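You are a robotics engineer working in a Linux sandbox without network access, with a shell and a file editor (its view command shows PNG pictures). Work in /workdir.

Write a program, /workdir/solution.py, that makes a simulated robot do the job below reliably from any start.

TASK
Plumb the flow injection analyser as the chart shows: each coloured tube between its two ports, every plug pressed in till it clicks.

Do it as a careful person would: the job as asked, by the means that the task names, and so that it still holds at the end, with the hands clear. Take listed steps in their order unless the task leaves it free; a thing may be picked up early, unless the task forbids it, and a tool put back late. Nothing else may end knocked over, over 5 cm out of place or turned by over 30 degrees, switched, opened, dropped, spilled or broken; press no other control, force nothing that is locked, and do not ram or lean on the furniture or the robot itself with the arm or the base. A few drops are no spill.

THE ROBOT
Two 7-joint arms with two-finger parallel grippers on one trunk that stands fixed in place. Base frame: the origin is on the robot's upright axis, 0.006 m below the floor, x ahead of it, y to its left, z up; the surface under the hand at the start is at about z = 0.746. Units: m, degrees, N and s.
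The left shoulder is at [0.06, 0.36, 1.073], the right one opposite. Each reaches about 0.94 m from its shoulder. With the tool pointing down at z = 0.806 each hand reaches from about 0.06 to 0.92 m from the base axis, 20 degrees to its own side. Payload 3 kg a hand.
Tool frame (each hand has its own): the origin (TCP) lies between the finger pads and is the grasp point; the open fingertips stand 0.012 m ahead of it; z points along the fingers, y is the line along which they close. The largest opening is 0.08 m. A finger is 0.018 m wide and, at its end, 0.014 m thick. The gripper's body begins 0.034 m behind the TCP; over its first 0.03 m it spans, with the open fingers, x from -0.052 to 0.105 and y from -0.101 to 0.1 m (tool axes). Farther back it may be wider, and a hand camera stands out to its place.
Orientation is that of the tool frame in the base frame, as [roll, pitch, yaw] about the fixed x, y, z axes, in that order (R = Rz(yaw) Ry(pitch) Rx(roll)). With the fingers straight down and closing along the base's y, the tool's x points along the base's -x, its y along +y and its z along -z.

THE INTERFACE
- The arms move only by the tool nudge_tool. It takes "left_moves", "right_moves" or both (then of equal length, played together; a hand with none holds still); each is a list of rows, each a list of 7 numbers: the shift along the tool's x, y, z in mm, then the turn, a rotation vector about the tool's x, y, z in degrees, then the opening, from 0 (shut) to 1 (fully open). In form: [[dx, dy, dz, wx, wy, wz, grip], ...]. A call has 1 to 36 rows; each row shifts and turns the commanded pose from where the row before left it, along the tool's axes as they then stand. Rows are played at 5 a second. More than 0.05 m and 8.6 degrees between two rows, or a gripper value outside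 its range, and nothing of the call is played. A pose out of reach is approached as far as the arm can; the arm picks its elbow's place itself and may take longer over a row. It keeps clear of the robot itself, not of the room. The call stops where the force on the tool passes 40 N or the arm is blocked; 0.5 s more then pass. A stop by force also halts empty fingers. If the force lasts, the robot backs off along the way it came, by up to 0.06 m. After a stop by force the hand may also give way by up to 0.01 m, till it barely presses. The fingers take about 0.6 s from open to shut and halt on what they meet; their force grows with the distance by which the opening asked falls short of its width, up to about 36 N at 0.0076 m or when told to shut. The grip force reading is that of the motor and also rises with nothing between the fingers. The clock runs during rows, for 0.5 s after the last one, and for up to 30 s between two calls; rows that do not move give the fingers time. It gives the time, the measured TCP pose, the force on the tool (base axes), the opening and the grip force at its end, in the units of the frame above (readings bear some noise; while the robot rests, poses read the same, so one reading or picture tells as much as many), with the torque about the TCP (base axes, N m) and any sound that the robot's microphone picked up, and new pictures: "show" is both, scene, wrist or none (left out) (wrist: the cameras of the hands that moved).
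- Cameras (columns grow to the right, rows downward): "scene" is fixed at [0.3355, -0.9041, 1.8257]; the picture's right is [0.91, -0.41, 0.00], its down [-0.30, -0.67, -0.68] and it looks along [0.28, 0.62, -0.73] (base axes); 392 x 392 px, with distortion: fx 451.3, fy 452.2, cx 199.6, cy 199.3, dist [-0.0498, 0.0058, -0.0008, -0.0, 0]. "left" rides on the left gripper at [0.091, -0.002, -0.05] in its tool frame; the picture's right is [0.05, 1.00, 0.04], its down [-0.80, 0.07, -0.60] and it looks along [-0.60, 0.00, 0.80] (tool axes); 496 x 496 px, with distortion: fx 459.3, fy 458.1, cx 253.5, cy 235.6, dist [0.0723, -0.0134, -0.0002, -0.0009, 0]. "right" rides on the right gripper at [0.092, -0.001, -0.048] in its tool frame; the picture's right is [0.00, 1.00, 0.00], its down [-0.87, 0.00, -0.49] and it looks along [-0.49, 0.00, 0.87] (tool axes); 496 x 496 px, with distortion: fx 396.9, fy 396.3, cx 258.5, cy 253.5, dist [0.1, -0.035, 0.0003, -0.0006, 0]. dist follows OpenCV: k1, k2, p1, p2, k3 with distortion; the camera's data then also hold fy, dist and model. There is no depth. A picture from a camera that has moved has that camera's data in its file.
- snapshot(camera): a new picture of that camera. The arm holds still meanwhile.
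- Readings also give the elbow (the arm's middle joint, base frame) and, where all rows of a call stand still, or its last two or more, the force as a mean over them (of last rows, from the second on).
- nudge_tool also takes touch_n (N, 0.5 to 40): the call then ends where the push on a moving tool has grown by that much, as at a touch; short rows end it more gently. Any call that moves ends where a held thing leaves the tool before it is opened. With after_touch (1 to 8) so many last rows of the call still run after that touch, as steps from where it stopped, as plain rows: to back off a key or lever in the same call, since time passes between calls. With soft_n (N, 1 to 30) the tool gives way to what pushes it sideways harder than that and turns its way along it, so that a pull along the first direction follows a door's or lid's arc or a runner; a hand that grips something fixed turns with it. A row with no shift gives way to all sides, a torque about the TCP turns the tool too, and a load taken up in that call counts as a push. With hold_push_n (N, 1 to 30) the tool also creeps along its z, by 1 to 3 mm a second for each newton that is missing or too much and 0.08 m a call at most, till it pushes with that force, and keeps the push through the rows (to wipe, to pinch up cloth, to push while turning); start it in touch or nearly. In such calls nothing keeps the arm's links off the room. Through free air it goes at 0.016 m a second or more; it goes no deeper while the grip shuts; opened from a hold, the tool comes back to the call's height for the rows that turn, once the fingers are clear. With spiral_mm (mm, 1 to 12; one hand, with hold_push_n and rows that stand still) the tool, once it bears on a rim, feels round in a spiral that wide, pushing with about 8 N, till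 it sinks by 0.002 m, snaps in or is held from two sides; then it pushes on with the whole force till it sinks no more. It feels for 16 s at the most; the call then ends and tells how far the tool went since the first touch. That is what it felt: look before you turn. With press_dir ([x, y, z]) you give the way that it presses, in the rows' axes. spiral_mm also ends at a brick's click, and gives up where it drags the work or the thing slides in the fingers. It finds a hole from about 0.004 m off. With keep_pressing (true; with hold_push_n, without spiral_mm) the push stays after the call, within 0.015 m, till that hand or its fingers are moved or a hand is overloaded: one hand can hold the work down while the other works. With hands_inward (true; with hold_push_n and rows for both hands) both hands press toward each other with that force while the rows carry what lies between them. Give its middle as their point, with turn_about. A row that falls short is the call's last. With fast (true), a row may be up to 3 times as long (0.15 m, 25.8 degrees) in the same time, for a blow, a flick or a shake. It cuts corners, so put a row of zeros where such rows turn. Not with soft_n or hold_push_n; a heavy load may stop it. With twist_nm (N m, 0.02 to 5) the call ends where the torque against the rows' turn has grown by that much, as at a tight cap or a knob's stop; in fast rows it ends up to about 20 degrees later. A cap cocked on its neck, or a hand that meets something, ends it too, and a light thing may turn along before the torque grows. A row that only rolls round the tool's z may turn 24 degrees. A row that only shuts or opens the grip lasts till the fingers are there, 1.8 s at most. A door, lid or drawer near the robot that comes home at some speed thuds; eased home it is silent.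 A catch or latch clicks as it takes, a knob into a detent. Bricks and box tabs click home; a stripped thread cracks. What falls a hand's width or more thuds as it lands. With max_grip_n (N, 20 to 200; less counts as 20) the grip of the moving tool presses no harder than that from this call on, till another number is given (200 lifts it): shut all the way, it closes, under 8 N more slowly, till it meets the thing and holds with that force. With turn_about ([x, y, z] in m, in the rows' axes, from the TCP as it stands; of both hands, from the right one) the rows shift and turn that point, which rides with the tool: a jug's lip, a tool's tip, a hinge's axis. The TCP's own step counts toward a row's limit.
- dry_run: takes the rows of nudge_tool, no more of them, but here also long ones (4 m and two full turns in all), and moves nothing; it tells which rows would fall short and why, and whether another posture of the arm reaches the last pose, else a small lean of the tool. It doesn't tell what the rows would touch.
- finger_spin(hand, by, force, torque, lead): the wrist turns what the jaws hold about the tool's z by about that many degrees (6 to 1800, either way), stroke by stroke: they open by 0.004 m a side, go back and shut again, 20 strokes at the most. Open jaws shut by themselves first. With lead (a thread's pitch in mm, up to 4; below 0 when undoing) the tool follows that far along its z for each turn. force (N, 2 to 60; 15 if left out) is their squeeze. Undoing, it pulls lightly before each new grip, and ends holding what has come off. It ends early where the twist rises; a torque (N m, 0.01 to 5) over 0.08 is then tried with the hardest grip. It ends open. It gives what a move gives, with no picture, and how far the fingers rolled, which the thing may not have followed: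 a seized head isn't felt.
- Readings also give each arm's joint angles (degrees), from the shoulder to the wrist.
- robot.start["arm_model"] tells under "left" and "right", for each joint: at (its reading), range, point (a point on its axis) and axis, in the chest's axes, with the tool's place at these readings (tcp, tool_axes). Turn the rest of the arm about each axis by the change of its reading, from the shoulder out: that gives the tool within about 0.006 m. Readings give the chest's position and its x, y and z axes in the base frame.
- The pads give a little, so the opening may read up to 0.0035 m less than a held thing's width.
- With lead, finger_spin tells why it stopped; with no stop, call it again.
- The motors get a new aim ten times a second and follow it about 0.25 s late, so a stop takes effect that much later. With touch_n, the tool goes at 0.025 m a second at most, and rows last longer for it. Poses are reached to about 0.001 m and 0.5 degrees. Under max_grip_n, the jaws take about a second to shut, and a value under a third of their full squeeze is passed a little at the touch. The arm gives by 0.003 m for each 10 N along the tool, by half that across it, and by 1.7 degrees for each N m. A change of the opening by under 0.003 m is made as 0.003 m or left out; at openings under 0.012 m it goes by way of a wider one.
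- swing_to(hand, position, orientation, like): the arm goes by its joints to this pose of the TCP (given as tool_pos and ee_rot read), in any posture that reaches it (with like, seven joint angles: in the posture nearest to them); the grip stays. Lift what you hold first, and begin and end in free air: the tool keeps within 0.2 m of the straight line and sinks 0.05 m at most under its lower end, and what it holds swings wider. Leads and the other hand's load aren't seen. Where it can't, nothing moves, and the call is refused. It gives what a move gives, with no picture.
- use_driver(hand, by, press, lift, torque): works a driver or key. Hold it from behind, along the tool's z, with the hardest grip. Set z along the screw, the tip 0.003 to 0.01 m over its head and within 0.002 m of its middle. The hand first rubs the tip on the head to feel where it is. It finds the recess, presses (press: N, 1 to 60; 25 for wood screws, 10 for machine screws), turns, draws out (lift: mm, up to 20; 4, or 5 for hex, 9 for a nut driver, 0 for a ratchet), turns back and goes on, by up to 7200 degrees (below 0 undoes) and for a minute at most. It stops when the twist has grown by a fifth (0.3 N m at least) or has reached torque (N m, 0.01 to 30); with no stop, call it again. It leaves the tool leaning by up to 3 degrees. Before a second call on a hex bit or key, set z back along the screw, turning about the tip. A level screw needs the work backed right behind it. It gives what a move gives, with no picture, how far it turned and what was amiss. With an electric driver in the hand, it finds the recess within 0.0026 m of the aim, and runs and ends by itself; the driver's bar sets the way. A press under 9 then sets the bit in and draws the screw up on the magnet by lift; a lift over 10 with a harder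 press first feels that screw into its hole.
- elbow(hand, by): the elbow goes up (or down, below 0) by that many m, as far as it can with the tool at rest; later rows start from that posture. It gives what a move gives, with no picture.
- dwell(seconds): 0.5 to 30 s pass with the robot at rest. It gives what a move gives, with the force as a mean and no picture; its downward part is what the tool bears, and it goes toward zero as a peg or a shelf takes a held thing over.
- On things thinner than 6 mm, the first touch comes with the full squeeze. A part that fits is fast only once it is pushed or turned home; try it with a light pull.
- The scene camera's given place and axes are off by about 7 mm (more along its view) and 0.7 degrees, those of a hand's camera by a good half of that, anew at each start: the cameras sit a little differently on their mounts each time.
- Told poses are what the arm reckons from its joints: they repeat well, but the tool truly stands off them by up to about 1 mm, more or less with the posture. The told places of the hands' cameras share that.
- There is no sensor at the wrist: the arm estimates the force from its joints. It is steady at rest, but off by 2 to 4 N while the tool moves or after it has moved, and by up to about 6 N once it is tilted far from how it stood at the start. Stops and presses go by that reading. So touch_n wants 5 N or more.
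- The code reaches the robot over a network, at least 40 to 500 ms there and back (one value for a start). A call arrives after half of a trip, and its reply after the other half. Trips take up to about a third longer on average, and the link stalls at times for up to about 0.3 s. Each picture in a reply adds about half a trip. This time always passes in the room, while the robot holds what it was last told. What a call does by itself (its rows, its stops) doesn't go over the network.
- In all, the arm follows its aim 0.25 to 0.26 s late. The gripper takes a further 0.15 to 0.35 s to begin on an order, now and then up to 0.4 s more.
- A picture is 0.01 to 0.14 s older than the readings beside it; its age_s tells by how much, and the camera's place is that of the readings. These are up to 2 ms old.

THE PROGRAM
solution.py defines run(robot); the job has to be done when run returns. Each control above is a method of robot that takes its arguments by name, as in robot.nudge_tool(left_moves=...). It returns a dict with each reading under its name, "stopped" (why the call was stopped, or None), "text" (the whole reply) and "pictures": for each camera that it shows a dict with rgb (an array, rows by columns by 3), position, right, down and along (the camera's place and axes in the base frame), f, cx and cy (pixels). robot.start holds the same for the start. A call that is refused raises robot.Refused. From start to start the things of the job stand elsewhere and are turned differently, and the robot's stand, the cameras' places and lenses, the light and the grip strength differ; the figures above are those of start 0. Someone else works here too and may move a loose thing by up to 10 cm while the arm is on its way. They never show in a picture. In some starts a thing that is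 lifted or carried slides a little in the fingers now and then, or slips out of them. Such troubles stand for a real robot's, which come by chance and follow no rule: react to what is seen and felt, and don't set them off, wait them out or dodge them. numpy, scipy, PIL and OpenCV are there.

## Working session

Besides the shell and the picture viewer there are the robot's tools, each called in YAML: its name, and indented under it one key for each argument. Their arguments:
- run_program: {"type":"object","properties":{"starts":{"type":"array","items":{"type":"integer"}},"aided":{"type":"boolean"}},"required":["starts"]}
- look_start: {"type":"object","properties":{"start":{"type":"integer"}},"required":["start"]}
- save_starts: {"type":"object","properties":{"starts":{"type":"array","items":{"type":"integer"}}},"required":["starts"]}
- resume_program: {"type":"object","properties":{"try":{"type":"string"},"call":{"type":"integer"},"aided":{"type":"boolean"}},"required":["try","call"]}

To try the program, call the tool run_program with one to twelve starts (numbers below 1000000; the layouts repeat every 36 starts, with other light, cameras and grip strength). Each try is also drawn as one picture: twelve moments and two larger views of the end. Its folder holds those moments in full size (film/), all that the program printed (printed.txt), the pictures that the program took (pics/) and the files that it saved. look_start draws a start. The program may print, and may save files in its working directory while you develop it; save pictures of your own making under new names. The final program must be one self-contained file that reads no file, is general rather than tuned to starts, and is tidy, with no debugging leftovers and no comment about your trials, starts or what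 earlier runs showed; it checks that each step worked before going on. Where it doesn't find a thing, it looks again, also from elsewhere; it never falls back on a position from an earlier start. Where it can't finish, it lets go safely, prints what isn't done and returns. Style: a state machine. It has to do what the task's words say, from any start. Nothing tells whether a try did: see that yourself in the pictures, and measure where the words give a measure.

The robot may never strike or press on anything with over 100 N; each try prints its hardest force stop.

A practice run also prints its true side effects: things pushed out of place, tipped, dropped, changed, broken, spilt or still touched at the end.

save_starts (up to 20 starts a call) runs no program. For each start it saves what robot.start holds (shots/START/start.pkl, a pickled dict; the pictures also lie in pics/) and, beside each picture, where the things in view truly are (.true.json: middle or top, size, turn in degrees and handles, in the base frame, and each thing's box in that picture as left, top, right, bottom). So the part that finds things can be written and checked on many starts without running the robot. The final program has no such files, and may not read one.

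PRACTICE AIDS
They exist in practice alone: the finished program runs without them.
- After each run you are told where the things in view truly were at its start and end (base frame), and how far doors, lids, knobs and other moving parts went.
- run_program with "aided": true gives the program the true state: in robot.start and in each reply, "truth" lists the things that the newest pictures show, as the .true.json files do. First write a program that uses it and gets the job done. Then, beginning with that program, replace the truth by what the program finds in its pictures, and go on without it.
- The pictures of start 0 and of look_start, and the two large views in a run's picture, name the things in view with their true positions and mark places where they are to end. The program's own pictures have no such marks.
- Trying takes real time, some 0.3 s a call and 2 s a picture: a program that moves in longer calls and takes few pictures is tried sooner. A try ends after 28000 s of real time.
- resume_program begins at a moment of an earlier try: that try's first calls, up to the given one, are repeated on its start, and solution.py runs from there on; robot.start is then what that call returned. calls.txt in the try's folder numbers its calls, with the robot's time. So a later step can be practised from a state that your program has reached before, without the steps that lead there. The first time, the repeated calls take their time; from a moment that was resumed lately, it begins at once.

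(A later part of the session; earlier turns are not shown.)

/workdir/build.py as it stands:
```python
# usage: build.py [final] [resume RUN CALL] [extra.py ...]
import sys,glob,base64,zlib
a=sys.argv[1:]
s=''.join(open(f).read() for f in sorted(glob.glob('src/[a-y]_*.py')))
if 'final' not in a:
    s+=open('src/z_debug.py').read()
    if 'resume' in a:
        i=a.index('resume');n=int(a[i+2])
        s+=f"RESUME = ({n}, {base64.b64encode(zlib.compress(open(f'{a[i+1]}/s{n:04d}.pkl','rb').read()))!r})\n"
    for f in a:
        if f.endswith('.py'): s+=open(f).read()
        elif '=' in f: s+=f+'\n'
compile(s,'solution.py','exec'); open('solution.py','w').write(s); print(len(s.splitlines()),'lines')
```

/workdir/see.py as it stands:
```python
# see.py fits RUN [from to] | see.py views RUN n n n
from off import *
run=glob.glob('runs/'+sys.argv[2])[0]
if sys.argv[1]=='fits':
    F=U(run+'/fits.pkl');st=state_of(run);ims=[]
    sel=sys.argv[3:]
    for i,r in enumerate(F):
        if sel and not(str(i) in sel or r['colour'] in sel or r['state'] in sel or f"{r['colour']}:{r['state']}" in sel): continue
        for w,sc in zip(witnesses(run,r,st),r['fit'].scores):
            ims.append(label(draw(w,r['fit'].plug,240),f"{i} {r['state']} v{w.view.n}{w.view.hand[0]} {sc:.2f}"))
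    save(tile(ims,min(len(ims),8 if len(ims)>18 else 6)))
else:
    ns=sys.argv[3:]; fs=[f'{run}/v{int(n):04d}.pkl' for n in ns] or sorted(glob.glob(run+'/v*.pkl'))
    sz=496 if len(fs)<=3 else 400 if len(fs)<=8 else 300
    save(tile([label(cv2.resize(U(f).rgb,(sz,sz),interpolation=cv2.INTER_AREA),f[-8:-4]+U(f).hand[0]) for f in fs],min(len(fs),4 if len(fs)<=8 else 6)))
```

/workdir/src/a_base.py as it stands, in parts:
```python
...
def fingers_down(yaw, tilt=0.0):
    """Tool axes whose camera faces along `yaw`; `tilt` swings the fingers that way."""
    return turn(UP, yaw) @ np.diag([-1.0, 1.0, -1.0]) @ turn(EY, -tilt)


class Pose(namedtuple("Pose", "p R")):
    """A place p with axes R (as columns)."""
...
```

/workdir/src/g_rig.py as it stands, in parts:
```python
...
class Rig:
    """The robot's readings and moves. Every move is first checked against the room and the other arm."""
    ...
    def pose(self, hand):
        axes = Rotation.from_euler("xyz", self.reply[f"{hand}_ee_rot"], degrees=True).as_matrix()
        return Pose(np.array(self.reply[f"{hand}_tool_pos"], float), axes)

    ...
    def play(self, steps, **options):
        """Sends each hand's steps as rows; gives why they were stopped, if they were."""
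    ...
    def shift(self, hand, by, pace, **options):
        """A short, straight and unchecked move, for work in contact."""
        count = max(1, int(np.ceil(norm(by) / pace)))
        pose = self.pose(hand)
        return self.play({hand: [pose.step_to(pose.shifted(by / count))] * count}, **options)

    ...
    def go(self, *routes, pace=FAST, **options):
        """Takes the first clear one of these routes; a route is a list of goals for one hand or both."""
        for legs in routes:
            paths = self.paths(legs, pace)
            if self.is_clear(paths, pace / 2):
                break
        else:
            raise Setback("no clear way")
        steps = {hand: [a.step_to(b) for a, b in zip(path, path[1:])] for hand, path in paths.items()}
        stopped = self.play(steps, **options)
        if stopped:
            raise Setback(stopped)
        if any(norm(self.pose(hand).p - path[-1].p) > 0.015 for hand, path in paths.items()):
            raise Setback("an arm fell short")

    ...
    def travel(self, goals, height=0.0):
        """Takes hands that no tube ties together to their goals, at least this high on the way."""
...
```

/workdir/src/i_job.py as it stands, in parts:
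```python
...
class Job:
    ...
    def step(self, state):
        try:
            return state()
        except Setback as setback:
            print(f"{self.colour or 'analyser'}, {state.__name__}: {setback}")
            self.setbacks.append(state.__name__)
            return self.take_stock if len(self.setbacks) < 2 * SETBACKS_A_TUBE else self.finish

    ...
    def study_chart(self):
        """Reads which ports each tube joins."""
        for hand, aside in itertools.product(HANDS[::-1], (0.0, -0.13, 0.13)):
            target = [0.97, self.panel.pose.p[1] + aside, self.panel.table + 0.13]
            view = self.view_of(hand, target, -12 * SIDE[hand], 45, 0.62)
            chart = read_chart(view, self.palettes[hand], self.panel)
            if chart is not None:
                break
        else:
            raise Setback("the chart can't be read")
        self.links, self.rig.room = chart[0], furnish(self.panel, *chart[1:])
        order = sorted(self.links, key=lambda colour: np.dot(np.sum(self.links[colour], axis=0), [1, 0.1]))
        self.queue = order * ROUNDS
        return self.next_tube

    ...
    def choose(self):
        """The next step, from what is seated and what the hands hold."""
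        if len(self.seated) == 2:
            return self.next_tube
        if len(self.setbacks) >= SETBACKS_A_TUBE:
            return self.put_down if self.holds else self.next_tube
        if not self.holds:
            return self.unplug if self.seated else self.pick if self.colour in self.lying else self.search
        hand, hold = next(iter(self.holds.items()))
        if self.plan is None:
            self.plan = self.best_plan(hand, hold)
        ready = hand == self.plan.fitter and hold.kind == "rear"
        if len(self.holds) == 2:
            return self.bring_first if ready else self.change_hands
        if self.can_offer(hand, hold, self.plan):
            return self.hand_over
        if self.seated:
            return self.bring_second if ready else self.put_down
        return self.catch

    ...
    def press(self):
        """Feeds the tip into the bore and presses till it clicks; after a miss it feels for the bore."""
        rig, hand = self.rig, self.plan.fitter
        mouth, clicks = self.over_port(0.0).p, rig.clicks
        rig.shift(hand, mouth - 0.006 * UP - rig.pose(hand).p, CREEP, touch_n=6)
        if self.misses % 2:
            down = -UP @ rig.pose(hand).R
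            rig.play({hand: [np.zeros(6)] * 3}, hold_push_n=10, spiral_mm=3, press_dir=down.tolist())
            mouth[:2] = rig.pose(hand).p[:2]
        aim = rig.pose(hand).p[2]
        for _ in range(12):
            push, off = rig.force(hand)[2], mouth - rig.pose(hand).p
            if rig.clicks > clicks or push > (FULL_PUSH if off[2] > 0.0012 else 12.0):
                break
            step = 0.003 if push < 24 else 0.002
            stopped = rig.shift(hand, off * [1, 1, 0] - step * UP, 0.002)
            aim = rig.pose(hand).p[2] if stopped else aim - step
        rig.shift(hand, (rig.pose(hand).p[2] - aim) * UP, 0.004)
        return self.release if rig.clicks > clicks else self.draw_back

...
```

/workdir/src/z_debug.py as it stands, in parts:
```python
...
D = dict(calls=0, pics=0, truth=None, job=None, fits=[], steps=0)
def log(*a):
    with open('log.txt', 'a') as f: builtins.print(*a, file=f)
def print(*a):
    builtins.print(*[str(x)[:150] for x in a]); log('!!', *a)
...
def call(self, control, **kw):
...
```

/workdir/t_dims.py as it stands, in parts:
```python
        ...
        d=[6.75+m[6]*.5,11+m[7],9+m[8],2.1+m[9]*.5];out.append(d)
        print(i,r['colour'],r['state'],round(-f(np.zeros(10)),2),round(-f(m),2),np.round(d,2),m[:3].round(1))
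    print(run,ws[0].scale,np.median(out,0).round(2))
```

```bash
cd /workdir && cat > tl.py <<'E'
# tl.py RUNGLOB [maxlen]: compact timeline
import sys,glob,re
AB=dict(survey='sv',study_chart='ch',search='se',pick='PK',catch='CA',change_hands='CH',hand_over='HO',bring_first='B1',bring_second='B2',line_up='l',press='p',release='OK',draw_back='x',unplug='UN',put_down='PD',inspect='INS',finish='FIN')
for run in sorted(glob.glob('runs/'+sys.argv[1]),key=lambda r:(r[:8],int(r.split('start')[1]))):
    out=[];cur=None;end=''
    for l in open(run+'/log.txt'):
        if l.startswith('=='):
            w=l.split();c,s,n=w[1],w[2],w[5]
            if s in('next_tube','take_stock'):
                if s=='next_tube': cur=None
                continue
            if c!=cur: out.append([c[:3]+':']);cur=c
            a=AB.get(s,s)
            if s=='bring_first' and not any('{' in x for x in out[-1]): a='{'+re.sub(r"[ '()\[\]]|eft|ight",'',l.split('plan ')[1].strip())+'}'+a
            if s!='press': out[-1].append(a+(n if s not in('release','draw_back') else ''))
        elif l.startswith('!!') and out: out[-1].append('!'+l.split(':',1)[-1].strip().replace('no clear way','NCW').replace('the ','')[:14]+'!')
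        elif l.startswith('END'): end=l.split('.')[0]
    print(run,end)
    for o in out[:int(sys.argv[3]) if len(sys.argv)>3 else 9]:
        if o[0]!='Non:' or len(o)>3: print('  ',' '.join(o)[:int(sys.argv[2]) if len(sys.argv)>2 else 230])
E
python tl.py '011*' 200 8
```

```text
runs/011_start0 END 3292
   blu: se17 PK20 HO30 CA38 {0.6,l,1,0,-75,0,0,0,-109,0}B147 l49 OK HO64 B273 l75 x l86 OK
   yel: PK100 HO109 CA117 {0.0,l,1,1,-90,0,0,1,-109,0}B1126 l128 x l139 OK HO156 B2165 l167 OK
   red: PK181 CA191 CH200 HO203 CA211 {1.5,l,2,1,-90,0,0,2,-90,0}B1220 l222 OK HO237 B2246 l248 OK
   gre: PK262 HO272 CA280 {0.0,r,1,2,90,0,2,0,126,0}B1289 l291 OK HO305 B2314 l316 OK
   ora: PK331 HO341 CA349 {1.4,l,2,2,-90,0,3,0,126,-8}B1358 l360 OK HO374 B2383 !NCW! B2386 !NCW! PD389 UN392 CA400 !NCW! CA402 !NCW! PD404 PK408 !jaws closed to! PK419 !jaws closed to! PK430 !jaws close
   pur: PK452 CA462 CH471 CA474 CH483 HO486 CA494 {3.1,r,3,1,90,0,4,0,106,0}B1503 l505 OK HO519 B2528 l530 x l541 x l561 x l573 x !plug doesn't g! B2591 l593 x l605 x l620 x l631 OK
   bla: PK645 HO655 CA663 {0.0,r,4,1,90,0,4,2,-19,0}B1672 l674 x l686 x l698 x l709 x !plug doesn't g! B1721 l723 x l734 OK HO747 B2756 l758 x l776 x l787 x l798 OK
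runs/011_start3 END 2554
   blu: se17 PK20 HO30 CA38 {2.1,l,1,0,-90,0,0,0,-84,0}B147 l49 OK HO64 !NCW! HO72 !NCW! PD80 UN83 CA91 B1100 l102 x l119 OK HO135 B2144 l146 OK
   yel: PK161 HO171 CA179 {0.0,l,1,1,-90,0,0,1,-84,0}B1188 l190 OK HO208 B2217 l219 OK
   red: PK235 HO244 CA252 {0.0,r,0,2,90,0,2,1,116,0}B1261 l263 OK HO277 B2286 !an arm fell sh! B2291 l293 OK
   gre: PK308 HO318 CA326 {0.0,r,1,2,90,0,2,0,151,0}B1335 l337 OK HO351 B2360 l362 x l374 OK
   ora: PK389 CA399 CH411 HO414 CA422 {1.5,r,2,2,90,0,3,0,151,0}B1431 l433 OK HO447 !NCW! HO455 B2464 l466 !NCW! B2471 !helper has no ! B2474 !helper has no ! PD476 UN479 CA487 !no plug hangs ! CA493 !no
   pur: PK521 !stopped in row! PK530 !stopped in row! PK539 !stopped in row! PK548 HO557 CA565 {0.1,r,3,1,90,0,4,0,147,0}B1574 l576 OK HO590 !NCW! HO598 !NCW! PD606 UN609 !NCW! UN614 !NCW! UN617 !NCW!
   bla: PK620 !tube isn't whe! se625 PK628 !tube isn't whe! se633 PK636 !tube isn't whe! se641 !NCW! se644 PK647 !tube isn't whe! se652 PK655 !tube isn't whe! se660 PK663 !tube isn't whe! se668 !NCW!
runs/011_start7 END 4580
   blu: se17 PK20 HO30 CA38 {0.9,l,1,0,-105,0,0,0,-71,0}B147 l49 x l61 OK HO76 !NCW! HO84 !NCW! PD92 UN95 CA103 B1112 l114 OK HO131 B2140 l142 x l160 x l177 OK
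   yel: PK193 HO203 CA211 {0.0,l,1,1,-90,0,0,1,-71,0}B1220 l222 OK HO237 B2246 l248 x l266 OK
   red: PK282 CA291 CH300 HO303 CA311 {1.5,l,2,1,-90,0,0,2,-51,0}B1323 l325 x l337 OK HO351 B2360 l362 x l378 OK
   gre: PK395 HO404 CA412 {0.0,r,1,2,90,0,2,0,164,0}B1421 l423 x l434 x l452 x l470 x !plug doesn't g! B1488 l490 x l507 !NCW! B1511 !NCW! B1512 !NCW! CH513 HO516 CA524 B1536 l538 OK HO555 B2564 !an arm 
   ora: PK602 HO612 CA620 {0.5,l,2,2,-90,0,3,0,164,0}B1629 l631 x l642 OK HO659 B2668 l671 x l683 x l694 x l706 x !plug doesn't g! B2719 l721 x l733 x l744 x l756 x !plug doesn't g! PD770 UN773 !jaws clo
   pur: PK833 CA842 CH851 CA854 CH863 HO866 !NCW! HO873 !NCW! PD880 PK884 HO893 CA901 {0.2,r,3,1,90,0,4,0,145,0}B1910 l912 x l924 x l935 x l947 x !plug doesn't g! B1960 l962 x l973 x l984 x l995 x
runs/011_start15 END 4530
   blu: se17 PK20 CA29 CH38 HO41 CA49 {3.0,r,0,0,90,0,1,0,93,0}B158 l60 OK HO75 B284 l86 OK
   yel: PK101 HO110 CA118 {0.0,l,1,1,-90,0,0,1,-87,0}B1127 l129 OK HO144 B2153 l155 OK
   red: PK169 HO179 CA187 {0.0,r,0,2,90,0,2,1,112,0}B1196 l198 OK HO213 B2222 l224 x l235 x l251 OK
   gre: PK266 CA275 CH284 HO287 CA295 {1.5,l,1,2,-90,0,2,0,148,0}B1304 l306 x l324 !NCW! B1328 !NCW! B1330 !NCW! CH332 HO335 CA343 B1352 l354 x l372 x l383 x !plug doesn't g! B1401 l403 !NCW! CH407 HO410
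   ora: PK484 HO494 CA502 {0.0,l,2,2,-90,0,3,0,148,0}B1511 !NCW! B1512 !NCW! CH513 HO516 CA524 B1536 !NCW! B1537 !NCW! CH538 HO541 CA549 B1558 !NCW! B1559 !NCW! CH560 HO563 CA571 !no plug hangs ! CA577 !
   pur: PK587 !NCW! se592 !NCW! se595 !NCW! se598 !NCW! se601 PK604 !NCW! se607 PK610 CA619 !NCW! CA621 !NCW! PD623 PK627 CA636 CH645 HO648 CA656 {3.0,l,3,1,-90,0,4,0,143,-8}B1665 l667 OK HO681 B2690 !NC
   bla: PK696 !NCW! PK703 !NCW! PK710 !NCW! PK717 !NCW! PK724 !NCW! PK731 HO741 CA749 {0.0,r,4,1,90,0,4,2,3,0}B1758 l760 OK HO774 B2783 l785 x l796 OK
runs/011_start20 END 4508
   blu: se17 PK20 CA29 !no plug hangs ! CA46 !no plug hangs ! PD58 PK62 CA71 CH80 HO83 CA91 {3.6,r,0,0,90,0,1,0,91,0}B1100 l102 OK HO117 B2126 l128 OK
   yel: PK143 HO153 CA161 {0.1,l,1,1,-90,0,0,1,-89,0}B1170 l172 x l184 OK HO200 B2209 l211 OK
   red: PK226 CA235 CH244 CA247 CH259 HO262 CA270 {3.0,r,0,2,90,0,2,1,110,0}B1282 l284 OK HO299 B2308 l310 OK
   gre: PK324 HO334 CA342 {0.0,r,1,2,90,0,2,0,146,0}B1351 l353 OK HO368 B2377 !NCW! B2380 !NCW! PD383 UN386 CA394 !NCW! CA396 !NCW! PD398 !stopped in row! CA403 B1412 l414 OK HO428 B2437 !NCW! B2440 !NCW
   ora: PK470 CA479 CH488 HO491 CA499 {1.5,r,2,2,90,0,3,0,146,0}B1508 l510 OK HO524 B2533 l535 !NCW! B2540 !helper has no ! B2543 !helper has no ! PD545 UN548 CA556 !NCW! CA558 !NCW! PD560 PK564 CA574 !n
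   pur: PK604 HO613 CA621 {0.7,r,3,1,90,0,4,0,126,0}B1633 l635 OK HO652 B2661 l663 x !NCW! B2686 !an arm fell sh! B2691 !stopped in row! PD696 UN699 CA707 !NCW! CA709 !NCW! PD711 PK715 CA725 !no plug han
   bla: PK749 HO758 CA766 {0.0,r,4,2,90,0,4,1,-179,0}B1778 l780 OK HO794 !NCW! HO802 B2811 !NCW! B2814 !NCW! PD817 UN820 !NCW! UN824 !NCW! UN827 !NCW! UN830 !NCW! UN833 !NCW!
runs/011_start22 END 1512
   blu: se17 PK20 CA30 CH39 CA42 CH54 HO57 CA65 {6.3,l,1,0,-75,8,0,0,-86,0}B177 l79 OK HO94 B2103 l105 x l118 x l136 OK
   yel: PK150 CA160 CH172 CA175 CH184 !stopped in row! HO188 CA196 {3.0,l,1,1,-90,0,0,1,-86,0}B1208 l210 x l222 OK HO238 B2247 l249 x l261 x l278 x l289 x !plug doesn't g! B2309 l311 x l323 OK
   red: PK337 CA347 CH356 HO359 CA367 {3.3,l,0,2,-90,0,2,1,128,0}B1376 l378 !NCW! B1382 !NCW! B1383 !NCW! CH384 !NCW! B1385 !NCW! B1386 !NCW! CH387 !NCW! CH388 !NCW! PD389 CH389 !NCW! CH390 !NCW! PD391 C
```

```bash
cd /workdir && cat > pr.py <<'E'
# pr.py RUNGLOB [from to]: one line per press
import sys,glob,re,numpy as np
lo,hi=(int(sys.argv[2]),int(sys.argv[3])) if len(sys.argv)>3 else (0,1e9)
def nums(s): return np.array([float(x) for x in re.findall(r'-?\d+\.?\d*',s)])
for run in sorted(glob.glob('runs/'+sys.argv[1]),key=lambda r:(r[:8],int(r.split('start')[1]))):
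    print(run)
    B=open(run+'/log.txt').read().split('\n== ')
    for a,b,c in zip(B,B[1:],B[2:]):
        w=a.split()
        if w[1]!='line_up' or b.split()[1]!='press' or not lo<=int(w[4])<=hi: continue
        f=[l for l in a.split('\n') if ' fit' in l][-1]
        an=[nums(l)[:2].round(1).tolist() for l in a.split('\n') if 'anchor' in l]
        mouth=nums(b.split('mouth')[1].split('\n')[0])
        R=[(l[5],nums(l.split(']')[0]),nums(l.split('F[')[1].split(']')[0]),l.split('tilt ')[1].split()[0]) for l in b.split('\n') if ' yaw ' in l]
        o=(1000*(R[0][1]-mouth))
        t=f"{w[0][:3]}{w[4]} {R[0][0]} {f.split()[0]} {f.split('[')[2].split(']')[0]} d{f.split('d=')[1].split(' at')[0].replace(' lean=','')} an{an} t{R[0][3]} o({o[0]:.1f},{o[1]:.1f}) "+' '.join(f"{1000*(mouth[2]-r[1][2]):.1f}"+(f"/{r[2][2]:.0f}" if i in(3,len(R)-2) else '') for i,r in enumerate(R[:-1]) if i in (0,3,len(R)-2))+(' OK' if c.split()[1]=='release' else ' X')
        print(re.sub(r' +',' ',t).replace(', ',',').replace('[ ','[').replace(' ]',']'))
E
python pr.py '011_start0'; python pr.py '011_start22'
```

```text
runs/011_start0
blu49 l fit6 0.7 0.4 d[1.7 0.1 -1.5][-7.2 0.3] an[[0.1,-0.0],[0.4,0.4]] t7.4 o(0.4,-0.8) 0.9 2.0/10 7.4/17 OK
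blu75 l fit11 0.71 0.73 d[-1.6 0. 2.][-1.6 0.1] an[[0.1,0.0],[0.0,0.5]] t1.8 o(-0.2,0.5) -0.2 -0.1/13 X
blu86 l fit12 0.83 0.61 d[-0.8 -0.1 -0.1][7.1 -0.8] an[[0.1,-0.3],[0.1,0.4]] t5.7 o(0.3,-0.3) 1.2 4.4/10 9.0/15 OK
yel128 l fit20 0.7 0.57 d[1.2 -0.2 -0.9][-3. 0.3] an[[-0.3,0.2],[0.6,0.7]] t3.1 o(-0.3,0.2) 1.1 1.1/13 X
yel139 l fit21 0.77 0.56 d[0. -0. -0.][-0.4 -0.1] an[[-0.0,-0.2],[0.7,0.2]] t3.7 o(0.2,0.0) 1.1 5.0/13 11.1/22 OK
yel167 l fit26 0.74 0.69 d[0.6 -0.2 1.5][0.9 -0.1] an[[-0.0,-0.2],[0.5,0.8]] t1.0 o(0.2,0.1) 1.5 3.6/13 8.1/17 OK
red222 l fit33 0.75 0.54 d[1.6 -0.1 0.4][-2.4 -0.1] an[[-0.3,0.1],[-0.0,1.2]] t2.5 o(0.7,0.3) 0.5 2.8/12 8.1/18 OK
red248 l fit36 0.76 0.69 d[0.3 0.4 1.][4.8 -1.] an[[0.4,0.4],[0.1,1.5]] t4.8 o(0.2,0.4) 1.1 4.1/13 8.1/15 OK
gre291 r fit42 0.81 0.77 d[-1.1 -0. -0.7][-2.1 -0.4] an[[-0.2,1.2],[-0.1,-0.4]] t2.2 o(-0.1,0.4) 2.2 3.7/14 8.4/16 OK
gre316 r fit45 0.82 0.64 d[-0.5 -0.3 0.3][1.4 -1.1] an[[-0.1,0.3],[0.2,0.2]] t1.9 o(0.2,-0.6) 1.4 3.2/12 8.8/17 OK
ora360 l fit51 0.66 0.69 d[0. -0.2 0.4][-0.3 0.8] an[[-0.0,0.2],[]] t1.0 o(0.4,-0.4) 1.3 3.9/14 8.8/16 OK
pur505 r fit68 0.8 0.66 d[-0.7 -0.4 -1.][2.4 -0.5] an[[-0.0,0.4],[-0.1,-0.4]] t2.4 o(0.1,-0.5) 1.9 4.1/14 8.1/17 OK
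pur530 r fit71 0.8 0.73 d[-0. 0. -0.5][2.6 0.5] an[[-0.3,0.2],[-0.4,0.1]] t2.7 o(0.0,-0.2) 0.7 0.9/13 X
pur541 r fit72 0.79 0.64 d[-0.2 -0.2 0.4][-0.7 -0.3] an[[-0.3,0.5],[-0.4,0.2]] t1.9 o(0.1,0.3) 1.2 4.6/12 11.6/33 X
pur561 r fit74 0.6 0.57 d[0.4 -1.7 -4.][-7.5 2.9] an[[],[3.4,0.8]] t6.7 o(0.2,0.1) 0.4 0.4/17 X
pur573 r fit76 0.44 0.64 d[0.1 -0.1 -0.2][-3.5 -0.9] an[[],[3.4,0.8]] t9.2 o(0.3,-0.3) 0.0 3.6/14 4.2/35 X
pur593 r fit78 0.32 0.7 d[0.2 -0.5 -0.2][16.8 -2.2] an[[],[3.3,1.0]] t7.8 o(0.4,0.3) 0.4 0.4/18 X
pur605 r fit80 0.42 0.69 d[-0.1 -0.3 0.][14.5 0.1] an[[],[3.3,0.9]] t22.2 o(0.1,0.3) 1.0 3.8/14 4.1/32 X
pur620 r fit82 0.6 0.72 d[-0.2 0.8 -0.6][-20. 4.3] an[[],[3.4,0.9]] t4.5 o(-0.6,0.0) -0.3 -0.3/14 X
pur631 r fit83 0.77 0.64 d[-0.2 1. -0.1][2.7 -2.4] an[[],[3.2,1.0]] t5.5 o(0.0,0.0) -0.6 3.1/11 7.3/14 OK
bla674 r fit89 0.86 0.66 d[-0.9 -0.5 0.][0.3 -0.3] an[[],[]] t0.4 o(0.7,-0.1) 0.4 0.4/17 X
bla686 r fit91 0.7 0.46 d[0.3 -0.2 -1.][1.9 2.3] an[[],[3.8,-1.0]] t3.1 o(0.0,0.0) -0.9 1.1/18 X
bla698 r fit92 0.75 0.68 d[1.7 0.2 -0.6][14.8 -0.6] an[[],[]] t17.2 o(-0.1,0.0) 0.0 0.1/14 X
bla709 r fit93 0.94 0.67 d[-0.7 0.1 0.][2.4 -0.6] an[[],[]] t19.0 o(0.4,-0.3) 0.0 0.4/14 X
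bla723 r fit94 0.96 0.69 d[0.8 0. -0.7][3.9 -0.3] an[[],[]] t23.5 o(-0.3,-1.2) -0.1 -0.3/15 X
bla734 r fit95 0.97 0.48 d[1.9 -0.3 -0.6][1.7 1.2] an[[],[3.8,-0.8]] t24.8 o(0.1,-0.5) -0.7 3.8/14 7.2/14 OK
bla758 r fit99 0.46 0.32 d[-3.3 -0.6 4.][-20.8 -0.1] an[[],[3.6,-1.1]] t15.3 o(0.4,0.2) 3.4 3.5/20 9.7/35 X
bla776 r fit101 0.65 0.28 d[4.6 -0.5 -13.7][29.7 -3.9] an[[],[3.6,-0.9]] t16.9 o(0.0,-0.3) 0.0 0.1/14 X
bla787 r fit103 0.54 0. d[-4.8 1.5 1.2][-20.8 2.5] an[[],[2.9,0.9]] t6.2 o(-0.1,0.8) -0.6 -0.6/13 X
bla798 r fit105 0.62 0. d[-1.6 -0.7 3.5][-9.5 1.2] an[[],[3.7,-1.2]] t15.3 o(0.4,-0.2) 3.2 7.1/13 11.7/18 OK
runs/011_start22
blu79 l fit11 0.74 0.31 d[-0.2 -0.4 0.7][-0.7 -0.1] an[[-0.9,0.1],[-0.1,0.1]] t7.7 o(0.5,-0.4) 1.4 3.1/10 8.4/16 OK
blu105 l fit15 0.8 0.48 d[0.8 -0.5 -0.5][-0.3 -0.6] an[[-0.4,0.4],[-0.0,0.3]] t1.1 o(0.0,-0.1) 0.5 0.5/12 0.7/16 X
blu118 l fit16 0.83 0.4 d[-0.3 -0.1 0.8][2.1 0.3] an[[-0.4,0.2],[-0.1,0.3]] t1.6 o(0.4,-0.4) 1.6 4.5/12 6.6/32 X
blu136 l fit17 0.8 0.45 d[-0.1 1.1 -0.4][0.2 0.5] an[[0.4,0.2],[0.6,0.2]] t2.0 o(0.4,-0.1) 0.8 3.1/11 8.1/14 OK
yel210 l fit30 0.77 0.49 d[-0.5 0.2 1.2][-0.5 -0.9] an[[0.3,0.0],[0.4,-0.0]] t1.3 o(0.4,0.0) 0.2 0.8/14 X
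yel222 l fit31 0.79 0.52 d[-0.4 -0. -0.2][1. -0.2] an[[0.2,-0.2],[0.4,-0.1]] t1.2 o(0.1,-0.2) 0.2 2.8/11 7.9/21 OK
yel249 l fit36 0.69 0.63 d[-1.4 0.6 1.2][6.9 0.1] an[[0.4,0.1],[0.4,-0.2]] t6.5 o(0.6,0.3) 0.0 0.1/15 X
yel261 l fit37 0.7 0.58 d[0.3 -0.2 0.3][-0.7 0.2] an[[0.4,0.3],[0.4,-0.0]] t6.3 o(0.2,-0.2) 0.3 3.4/12 4.9/33 X
yel278 l fit38 0.64 0.63 d[-0.2 0.4 -0.7][-2.1 -0.2] an[[0.6,0.2],[0.4,-0.2]] t4.4 o(0.2,0.4) 0.1 0.1/14 X
yel289 l fit39 0.71 0.65 d[0.2 -0.3 0.7][1. -0.] an[[0.4,0.2],[0.4,-0.2]] t5.3 o(-0.3,-0.6) 0.2 3.6/11 4.5/34 X
yel311 l fit40 0.62 0.62 d[-0.4 0. -0.1][-5.3 -0.] an[[0.4,0.1],[0.3,-0.3]] t0.1 o(0.5,0.1) 0.7 0.7/16 X
yel323 l fit41 0.72 0.61 d[0.1 0.1 -0.4][-2.2 -0.2] an[[0.5,0.3],[0.4,0.3]] t2.0 o(0.5,0.3) 0.9 3.2/12 7.0/16 OK
```

```bash
cd /workdir && cat > pd.py <<'E'
# pd.py RUN call... : details of presses that follow these line_ups
import sys,glob,re,numpy as np
def nums(s): return np.array([float(x) for x in re.findall(r'-?\d+\.?\d*',s)])
run=glob.glob('runs/'+sys.argv[1])[0]
B=open(run+'/log.txt').read().split('\n== ')
for a,b,c in zip(B,B[1:],B[2:]):
    w=a.split()
    if w[1]!='line_up' or w[4] not in sys.argv[2:]: continue
    mouth=nums(b.split('mouth')[1].split('\n')[0]);print(w[0],w[4],mouth)
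    out=[]
    for l in (a+'\n'+b).split('\n'):
        if ' yaw ' in l: out.append('(%.1f %.1f %.1f|%.0f %.0f %.0f)'%(*1000*(nums(l.split(']')[0])-mouth),*nums(l.split('F[')[1].split(']')[0])))
        elif 'spiral' in l or 'heard' in l: out.append(l.split('}')[-1][-230:] if 'spiral' in l else l.split('heard')[1])
    print('  ',' '.join(out))
E
python pd.py 011_start22 79 105 118 136 210 222 249 261 289 323; python pd.py 011_start0 49 75 139 291 541; grep -n -A8 "draw_back after call 55" runs/011_start0/log.txt | cut -c1-170
```

```text
blue 79 [0.7978 0.0497 0.8073]
   (-0.3 -0.3 7.1|-0 -0 3) (0.9 -0.1 4.1|-1 -1 1) (-0.9 0.7 0.6|0 0 0) (0.5 -0.4 -1.4|-1 -1 1) (0.1 -0.3 -1.4|-0 -2 4) (0.5 -0.5 -2.1|-2 -2 7) (0.2 -0.6 -3.1|0 -2 10) (0.3 -0.5 -3.8|-2 -3 14) (0.1 -0.4 -4.3|1 -4 17) : snap'] (0.3 -0.2 -8.4|-1 -4 16) (0.0 0.2 -8.4|7 -6 -1)
blue 105 [0.7937 0.1158 0.8053]
   (0.5 0.0 7.5|-0 0 1) (-0.4 -0.2 4.4|0 1 -1) (0.4 0.1 1.5|-0 3 -2) (0.0 -0.1 -0.5|-0 1 -3) (0.0 -0.1 -0.5|-3 2 2) (0.0 -0.1 -0.5|-6 2 7) (0.0 -0.1 -0.5|-8 3 12) (0.0 -0.3 -0.7|-9 3 16) (0.0 -0.1 -0.7|-0 0 -3)
blue 118 [0.7937 0.1165 0.8061]
   (-0.3 0.0 7.4|-0 2 -2) (0.5 0.5 3.5|-0 0 -0) (-0.6 0.0 1.7|0 1 1) (0.4 -0.4 -1.6|0 0 1)  ['the left tool went since the first touch: [-0.0015, -0.0009, -0.0028]', 'stopped in row 3 (left hand): it sank and bears again, or is held from two sides; the commanded pose is now the measured one'] (-1.1 -1.1 -4.5|-0 0 2) (-1.1 -1.1 -4.5|-2 1 6) (-1.1 -1.2 -4.5|-5 2 12) (-1.0 -1.2 -4.7|-7 3 16) (-0.8 -1.4 -5.7|-9 4 18) (-0.8 -1.4 -6.2|-10 4 22) (-0.8 -1.6 -6.3|-12 5 27) (-0.7 -1.5 -6.5|-12 4 30) (-0.8 -1.5 -6.6|-9 3 32) (-1.0 -1.3 -6.6|3 -2 -0)
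blue 136 [0.7927 0.1165 0.8057]
   (0.2 0.2 7.5|-0 1 1) (0.4 0.2 3.6|0 -1 2) (-0.5 -0.6 1.5|0 1 2) (0.4 -0.1 -0.8|-0 -1 1) (0.2 -0.2 -0.8|-1 0 6) (0.0 0.2 -2.0|-1 0 7) (0.1 0.4 -3.1|-3 3 11) (0.2 0.3 -3.6|-5 3 14) : snap'] (0.1 0.3 -8.1|-4 5 14) (0.1 0.3 -8.1|1 2 0)
yellow 210 [0.7489 0.0461 0.807 ]
   (-0.8 -0.4 6.6|-0 1 0) (0.3 0.2 3.9|-2 0 -1) (0.2 0.3 1.9|-1 1 0) (0.4 0.0 -0.2|-1 2 2) (0.2 0.0 -0.3|-2 3 6) (0.2 0.0 -0.3|-3 2 10) (0.1 0.2 -0.8|-5 4 14) (-0.3 0.0 -0.8|2 1 1)
yellow 222 [0.7488 0.0466 0.8068]
   (0.3 0.3 6.9|1 1 0) (0.4 0.3 4.4|2 0 2) (-0.1 -0.6 1.0|-0 2 2) (0.1 -0.2 -0.2|0 2 1)  ['the left tool went since the first touch: [-0.0017, 0.0005, -0.0025]', 'stopped in row 3 (left hand): it sank and bears again, or is held from two sides; the commanded pose is now the measured one'] (-1.7 0.3 -2.7|3 0 2) (-1.6 0.3 -2.7|0 1 6) (-1.4 0.2 -2.8|-2 3 11) (-1.2 0.1 -3.0|-2 4 15) (-1.2 0.4 -3.5|-3 3 18) (-1.1 0.2 -6.3|-1 4 19) : snap'] (-1.1 0.1 -7.9|-2 4 21) (-1.0 0.1 -7.9|8 -2 -0)
yellow 249 [0.744  0.1162 0.8068]
   (-0.1 -0.1 7.8|1 0 -1) (0.0 -0.1 3.8|-0 1 -0) (0.1 0.6 1.2|-2 0 -2) (0.6 0.3 0.0|-0 1 -1) (0.3 0.3 -0.1|-1 2 4) (0.4 0.2 -0.1|-5 5 10) (0.4 0.2 -0.1|-5 6 15) (-1.0 -0.9 0.2|-0 2 -0)
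yellow 261 [0.7443 0.1158 0.8072]
   (0.0 0.5 7.4|-0 0 2) (0.1 -0.5 4.3|1 0 1) (-0.1 -0.2 0.9|-0 0 -1) (0.2 -0.2 -0.3|-0 1 0)  ['the left tool went since the first touch: [0.0004, 0.0026, -0.0032]', 'stopped in row 3 (left hand): it sank and bears again, or is held from two sides; the commanded pose is now the measured one'] (0.6 2.3 -3.3|-0 0 1) (0.6 2.4 -3.3|-3 2 7) (0.6 2.4 -3.4|-6 2 12) (1.0 2.1 -4.2|-7 4 17) (1.1 2.1 -4.4|-9 4 21) (0.9 2.1 -4.7|-8 3 26) (0.8 2.2 -4.8|-10 4 30) (1.0 2.1 -4.9|-11 4 33) (0.9 2.1 -5.0|4 -2 2)
yellow 289 [0.7442 0.1157 0.8073]
   (-0.7 -0.3 6.8|-0 -1 1) (0.3 0.8 3.8|-1 -2 2) (-0.3 -0.5 1.8|-0 1 1) (-0.3 -0.6 -0.2|0 0 1)  ['the left tool went since the first touch: [-0.0006, 0.0037, -0.0033]', 'stopped in row 3 (left hand): it sank and bears again, or is held from two sides; the commanded pose is now the measured one'] (-0.6 3.1 -3.5|-2 1 1) (-0.5 3.1 -3.5|-3 2 6) (-0.3 3.1 -3.6|-6 3 11) (-0.3 3.0 -4.0|-4 1 14) (-0.3 3.0 -4.3|-6 2 19) (-0.3 2.9 -4.4|-9 3 24) (-0.3 2.9 -4.4|-10 3 28) (-0.4 2.9 -4.4|-8 2 30) (-0.4 2.9 -4.5|-10 3 34) (-0.5 2.8 -4.5|6 -4 -2)
yellow 323 [0.7441 0.1146 0.807 ]
   (0.4 -0.3 7.7|1 -2 1) (-0.5 0.1 4.1|0 0 2) (0.3 -1.0 1.8|-1 0 2) (0.5 0.3 -0.9|-2 0 1)  ['the left tool went since the first touch: [-0.0011, 0.0003, -0.0022]', 'stopped in row 3 (left hand): it sank and bears again, or is held from two sides; the commanded pose is now the measured one'] (-0.4 0.9 -3.1|-0 -2 1) (-0.3 0.9 -3.1|-3 -0 6) (-0.1 0.9 -3.2|-5 0 12) (-0.1 0.6 -3.7|-4 0 15) : snap'] (-0.4 0.4 -7.0|-3 1 16) (-0.5 0.5 -7.0|4 -2 1)
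blue 49 [0.7412 0.01   0.8184]
   (-0.6 0.7 7.4|0 -0 -0) (0.7 -0.3 4.5|1 0 0) (-0.7 0.2 0.9|0 1 0) (0.4 -0.8 -0.9|1 -0 -0) (0.2 -0.7 -0.9|1 -2 4) (0.1 -0.5 -1.1|1 -4 8) (0.2 -0.8 -2.0|-0 -4 10) (0.1 -0.9 -2.6|-0 -4 14) (0.2 -0.8 -3.3|-2 -4 18) : snap'] (-0.4 0.4 -7.4|-1 -6 17) (-0.8 1.8 -7.6|6 -6 0)
blue 75 [0.7635 0.0786 0.8222]
   (-0.4 0.5 6.5|-2 1 1) (0.4 -0.8 4.2|-2 0 1) (-0.1 0.6 1.6|-0 1 1) (-0.2 0.5 0.2|-0 1 2) (-0.1 0.5 0.2|-3 2 7) (0.6 -0.6 0.1|-5 3 13) (0.6 -0.6 0.1|0 1 2)
yellow 139 [0.6946 0.027  0.8192]
   (0.0 0.2 7.1|1 -1 1) (-0.1 0.0 4.0|1 -0 -0) (-1.0 0.0 1.4|1 0 -1) (0.2 0.0 -1.1|0 1 -0)  ['the left tool went since the first touch: [-0.0001, -0.0002, -0.0037]', 'stopped in row 3 (left hand): it sank and bears again, or is held from two sides; the commanded pose is now the measured one'] (0.1 -0.4 -4.9|-1 1 2) (0.1 -0.4 -5.0|-3 2 7) (0.1 -0.5 -5.0|-5 3 13) (0.3 -0.7 -5.1|-6 4 18) (0.6 -1.0 -5.8|-7 2 21) (0.6 -1.2 -5.9|-9 4 27) (0.4 -1.2 -6.3|-8 2 29) : snap'] (-0.2 -0.6 -11.1|-6 -1 22) (-0.3 -0.5 -11.4|4 -6 -1)
green 291 [0.6481 0.0442 0.8194]
   (-0.2 0.6 7.4|2 -1 -1) (0.3 -0.7 4.6|3 -0 -0) (-0.3 0.8 1.0|2 -1 0) (-0.1 0.4 -2.2|3 0 -0) (0.0 0.4 -2.2|1 -1 6) (-0.2 0.4 -3.0|1 0 9) (0.0 0.3 -3.7|-2 -0 14) (0.0 0.5 -6.5|-3 -0 15) : snap'] (-0.1 0.1 -8.4|-2 2 16) (-0.1 0.1 -8.5|3 5 0)
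purple 541 [ 0.6727 -0.1821  0.82  ]
   (-0.1 -0.2 6.5|-0 -2 1) (-0.1 0.0 4.0|-0 -2 2) (-0.2 0.0 1.8|-1 -1 2) (0.1 0.3 -1.2|-1 -1 2) ool went since the first touch: [-0.0007, -0.0025, -0.0031]', 'stops so far: 2, the hardest at 40 N', 'stopped in row 3 (right hand): it sank and bears again, or is held from two sides; the commanded pose is now the measured one'] (-0.6 -2.1 -4.5|1 -1 -0) (-0.6 -2.1 -4.5|-2 -2 6) (-0.4 -2.1 -4.6|-4 -2 12) (0.0 -2.0 -5.0|-6 -3 17) (0.0 -2.0 -5.4|-6 -3 21) (-0.2 -1.5 -7.5|-7 -2 25) (-0.4 -1.5 -7.6|-7 -1 27) (-0.5 -1.6 -9.3|-6 1 27) (-0.2 -1.6 -10.4|-6 0 28) (-0.3 -1.7 -11.6|-5 1 29) (-0.3 -1.7 -11.6|-7 1 33) (-0.5 -1.7 -11.6|9 6 -2)
1380:== purple draw_back after call 559 t=972.0 holds {'right': ('rear', [0.5, 0.2, -9.9], -88)} plan (3.1, 'right', [((3, 1), 90, 0), ((4, 0), 106, 0)])
1381-#560 t=974.4 [1947s] nudge_tool 9  ['stops so far: 2, the hardest at 40 N']
1382-     r [ 0.6698 -0.1874  0.8334] yaw 107 tilt 2.8 F[-0.5, 0.1, -0.3] w 0.0126 g 36.0 q[10, 33, 6, 110, -1, 36, -91] dq 5
1383-#561 t=975.4 [1949s] nudge_tool 2  ['stops so far: 2, the hardest at 40 N']
1384-     r [ 0.6721 -0.1821  0.828 ] yaw 106 tilt 2.2 F[-0.8, -0.7, 0.0] w 0.0126 g 35.5 q[11, 35, 5, 108, -2, 38, -90] dq 6
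1385-     off [-0.6 -0.  -0. ] tip [-0.5  0.1 -0. ]
1386-== purple line_up after call 561 t=975.4 holds {'right': ('rear', [0.5, 0.2, -9.9], -88)} plan (3.1, 'right', [((3, 1), 90, 0), ((4, 0), 106, 0)])
1387-#562 look right
1388-#563 look left
```

```bash
cd /workdir && python see.py fits '011_start22' 11 15 16 30 36 37 38 40 41
```

```text
(no output)
```

View /workdir/v/a.png

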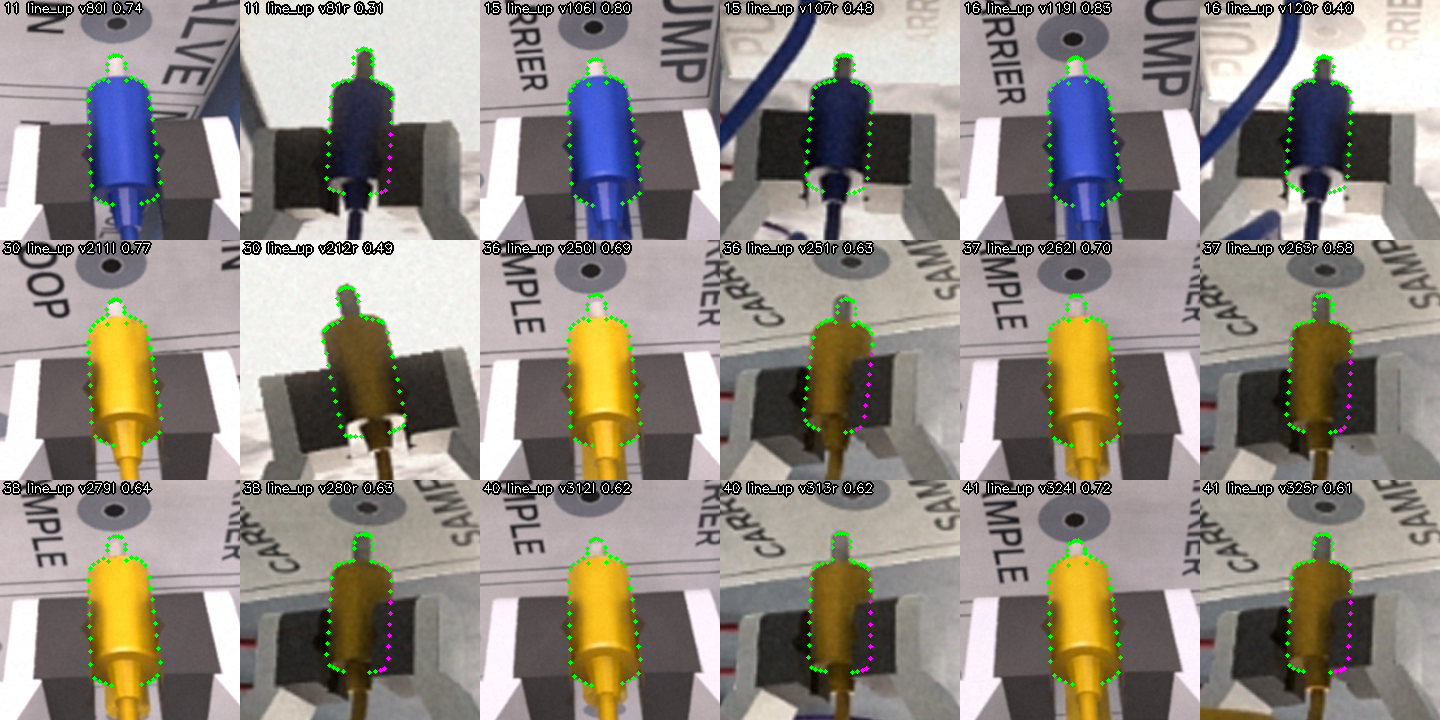

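```bash
cd /workdir && sed -i "s/        print(i,r\['colour'\]/        if len(out)>=14: break\n        if 0: print(i,r['colour']/; s/print(run,ws\[0\].scale,np.median(out,0).round(2))/print(run,round(ws[0].scale,3),len(out),np.median(out,0).round(2),'abs',(np.median(out,0)*ws[0].scale).round(2),'sd',np.std(out,0).round(2))/" t_dims.py && time python t_dims.py '011*' line_up; for s in 0 3 7 15 20 22; do echo $s $(grep -o "w 0.01[0-9]* g [23][0-9]" runs/011_start$s/log.txt | sort | uniq -c | sort -rn | head -2); done
cat > x1.py <<'E'
def run(robot):
    D['robot']=robot; rig=Rig(robot); h='left'
    rig.travel({h:Pose(np.array([.68,.05,.98]),fingers_down(-90))})
    def seq(name,steps,pace=.004,still=0,**k):
        p0=rig.pose(h).p; c=np.zeros(3); out=[]
        for s in steps:
            s=np.array(s)/1000; rig.shift(h,s,pace,**k); c+=s
            if still: rig.play({h:[np.zeros(6)]*still})
            out.append('(%.1f %.1f %.1f)'%tuple(1000*(rig.pose(h).p-p0-c)))
        log('@',name,' '.join(out))
    seq('down3',[(0,0,-3)]*8)
    seq('zero',[(0,0,0)]*4)
    seq('down1',[(0,0,-1)]*8)
    seq('creep4',[(0,0,-4)]*6,.001)
    seq('creep4t',[(0,0,-4)]*5,.001,touch_n=6)
    seq('x.3',[(.3,0,-2),(0,0,-2),(-.3,0,-2),(0,0,-2),(0,.3,-2),(0,0,-2),(0,-.3,-2),(0,0,-2)],.001)
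    seq('up',[(0,0,80)],.02)
    seq('lat',[(.3,0,0)]*4+[(0,.3,0)]*4+[(-.3,0,0)]*4)
    seq('down3still',[(0,0,-3)]*6,still=3)
    seq('slow',[(0,0,-2)]*6,.0004)
E
python build.py x1.py
```

```text
runs/011_start0 0.98 14 [ 6.65 10.7   9.43  2.09] abs [ 6.52 10.48  9.24  2.05] sd [0.28 0.29 0.63 0.23]
runs/011_start15 0.922 14 [ 6.46 10.19  9.29  1.96] abs [5.96 9.4  8.57 1.81] sd [0.14 0.54 0.43 0.19]
runs/011_start20 0.963 14 [ 6.57 10.68  9.3   2.09] abs [ 6.32 10.28  8.95  2.01] sd [0.14 0.51 0.49 0.31]
runs/011_start22 0.971 8 [ 6.95 10.8  10.02  1.71] abs [ 6.75 10.48  9.73  1.66] sd [0.13 0.12 0.45 0.14]
runs/011_start3 0.934 9 [ 6.46 10.8   9.13  1.82] abs [ 6.04 10.09  8.53  1.7 ] sd [0.13 0.93 0.87 0.19]
runs/011_start7 0.962 14 [ 6.48 10.65  9.68  1.94] abs [ 6.24 10.24  9.31  1.86] sd [0.37 0.83 0.8  0.3 ]
0 139 w 0.0126 g 36 104 w 0.0126 g 35
3 80 w 0.012 g 32 76 w 0.012 g 31
7 278 w 0.0123 g 36 178 w 0.0123 g 35
15 104 w 0.0118 g 29 77 w 0.0122 g 29
20 126 w 0.0124 g 34 90 w 0.0124 g 33
22
1682 lines
real	0m49.033s
user	0m49.076s
sys	0m0.128s
```

run_program:
  starts: [22]
  aided: true

```text
start 22: the program ran to its end; ended at 95 s after 71 calls; force stops 0; side effects: none; picture: runs/012_start22/film.png
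truly, at the start (base frame, m): blue tube middle [0.801, -0.319, 0.735]; blue luer plug middle [0.845, -0.261, 0.739], turned -56.0 degrees; blue luer plug middle [0.871, -0.301, 0.739], turned -56.0 degrees; yellow tube middle [0.682, -0.293, 0.735]; yellow luer plug middle [0.736, -0.244, 0.739], turned -68.0 degrees; yellow luer plug middle [0.754, -0.289, 0.739], turned -68.0 degrees; red tube middle [0.854, 0.296, 0.735]; red luer plug middle [0.926, 0.292, 0.739], turned -113.0 degrees; red luer plug middle [0.907, 0.248, 0.739], turned -113.0 degrees; green tube middle [0.571, 0.219, 0.735]; green luer plug middle [0.623, 0.269, 0.739], turned -66.0 degrees; green luer plug middle [0.643, 0.226, 0.739], turned -66.0 degrees; orange tube middle [0.751, -0.442, 0.735]; orange luer plug middle [0.805, -0.394, 0.739], turned -68.0 degrees; orange luer plug middle [0.823, -0.439, 0.739], turned -68.0 degrees; purple tube middle [0.856, 0.41, 0.735]
truly, at the end (base frame, m): blue tube middle [0.801, -0.319, 0.735]; blue luer plug middle [0.845, -0.261, 0.739], turned -56.0 degrees; blue luer plug middle [0.871, -0.301, 0.739], turned -56.0 degrees; yellow tube middle [0.682, -0.293, 0.735]; yellow luer plug middle [0.736, -0.244, 0.739], turned -68.0 degrees; yellow luer plug middle [0.754, -0.289, 0.739], turned -68.0 degrees; red tube middle [0.854, 0.296, 0.735]; red luer plug middle [0.926, 0.292, 0.739], turned -113.0 degrees; red luer plug middle [0.907, 0.248, 0.739], turned -113.0 degrees; green tube middle [0.571, 0.219, 0.735]; green luer plug middle [0.623, 0.269, 0.739], turned -66.0 degrees; green luer plug middle [0.643, 0.226, 0.739], turned -66.0 degrees; orange tube middle [0.751, -0.442, 0.735]; orange luer plug middle [0.805, -0.394, 0.739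], turned -68.0 degrees; orange luer plug middle [0.823, -0.439, 0.739], turned -68.0 degrees; purple tube middle [0.856, 0.41, 0.735]
```

```bash
cd /workdir && grep '^@' runs/012_start22/log.txt
```

```text
@ down3 (-0.4 -0.1 0.1) (-0.4 0.0 -0.3) (-0.2 0.0 0.5) (-0.5 -0.1 -0.4) (-0.3 -0.2 0.4) (-0.2 -0.3 0.0) (-0.7 0.5 -0.1) (-0.6 -0.1 -0.3)
@ zero (0.0 0.0 0.2) (0.0 0.0 0.1) (0.0 0.0 0.1) (0.0 0.0 0.1)
@ down1 (0.0 0.1 -0.0) (0.1 0.0 -0.1) (-0.1 0.0 -0.1) (-0.1 0.1 -0.2) (0.0 0.1 0.1) (0.0 -0.1 -0.1) (0.0 0.0 -0.1) (0.0 0.0 0.1)
@ creep4 (0.1 0.1 0.1) (0.0 0.0 0.3) (0.2 -0.1 0.4) (0.0 0.1 0.2) (0.1 0.0 0.2) (-0.1 -0.2 0.5)
@ creep4t (0.2 0.2 -0.0) (-0.1 0.1 -0.0) (-0.1 0.0 0.2) (-0.2 0.5 -0.4) (-0.1 0.1 -0.1)
@ x.3 (0.7 0.5 -0.2) (0.6 0.4 -0.2) (0.6 0.2 0.1) (0.4 0.3 0.2) (0.5 0.0 -0.1) (0.4 0.4 -0.7) (0.4 0.4 0.1) (0.3 0.6 -0.1)
@ up (-0.4 -0.1 -0.6)
@ lat (-0.2 -0.2 0.1) (-0.5 -0.1 0.1) (0.1 0.3 0.0) (-0.2 0.2 0.0) (-0.2 -0.1 0.0) (-0.2 -0.4 0.0) (-0.2 -0.7 0.0) (-0.2 -1.0 0.0) (-0.3 -0.0 0.0) (-0.1 -0.0 0.0) (0.2 -0.0 0.0) (0.5 -0.0 0.0)
@ down3still (-0.1 -0.2 0.1) (-0.5 -0.3 0.1) (-0.3 -0.1 0.5) (-0.4 -0.3 0.3) (-0.3 -0.1 0.1) (-0.3 -0.4 0.5)
@ slow (0.1 0.1 -0.1) (0.0 -0.1 -0.3) (-0.1 -0.1 -0.4) (0.0 0.0 -0.3) (-0.3 0.0 -0.4) (0.0 0.1 -0.6)
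```

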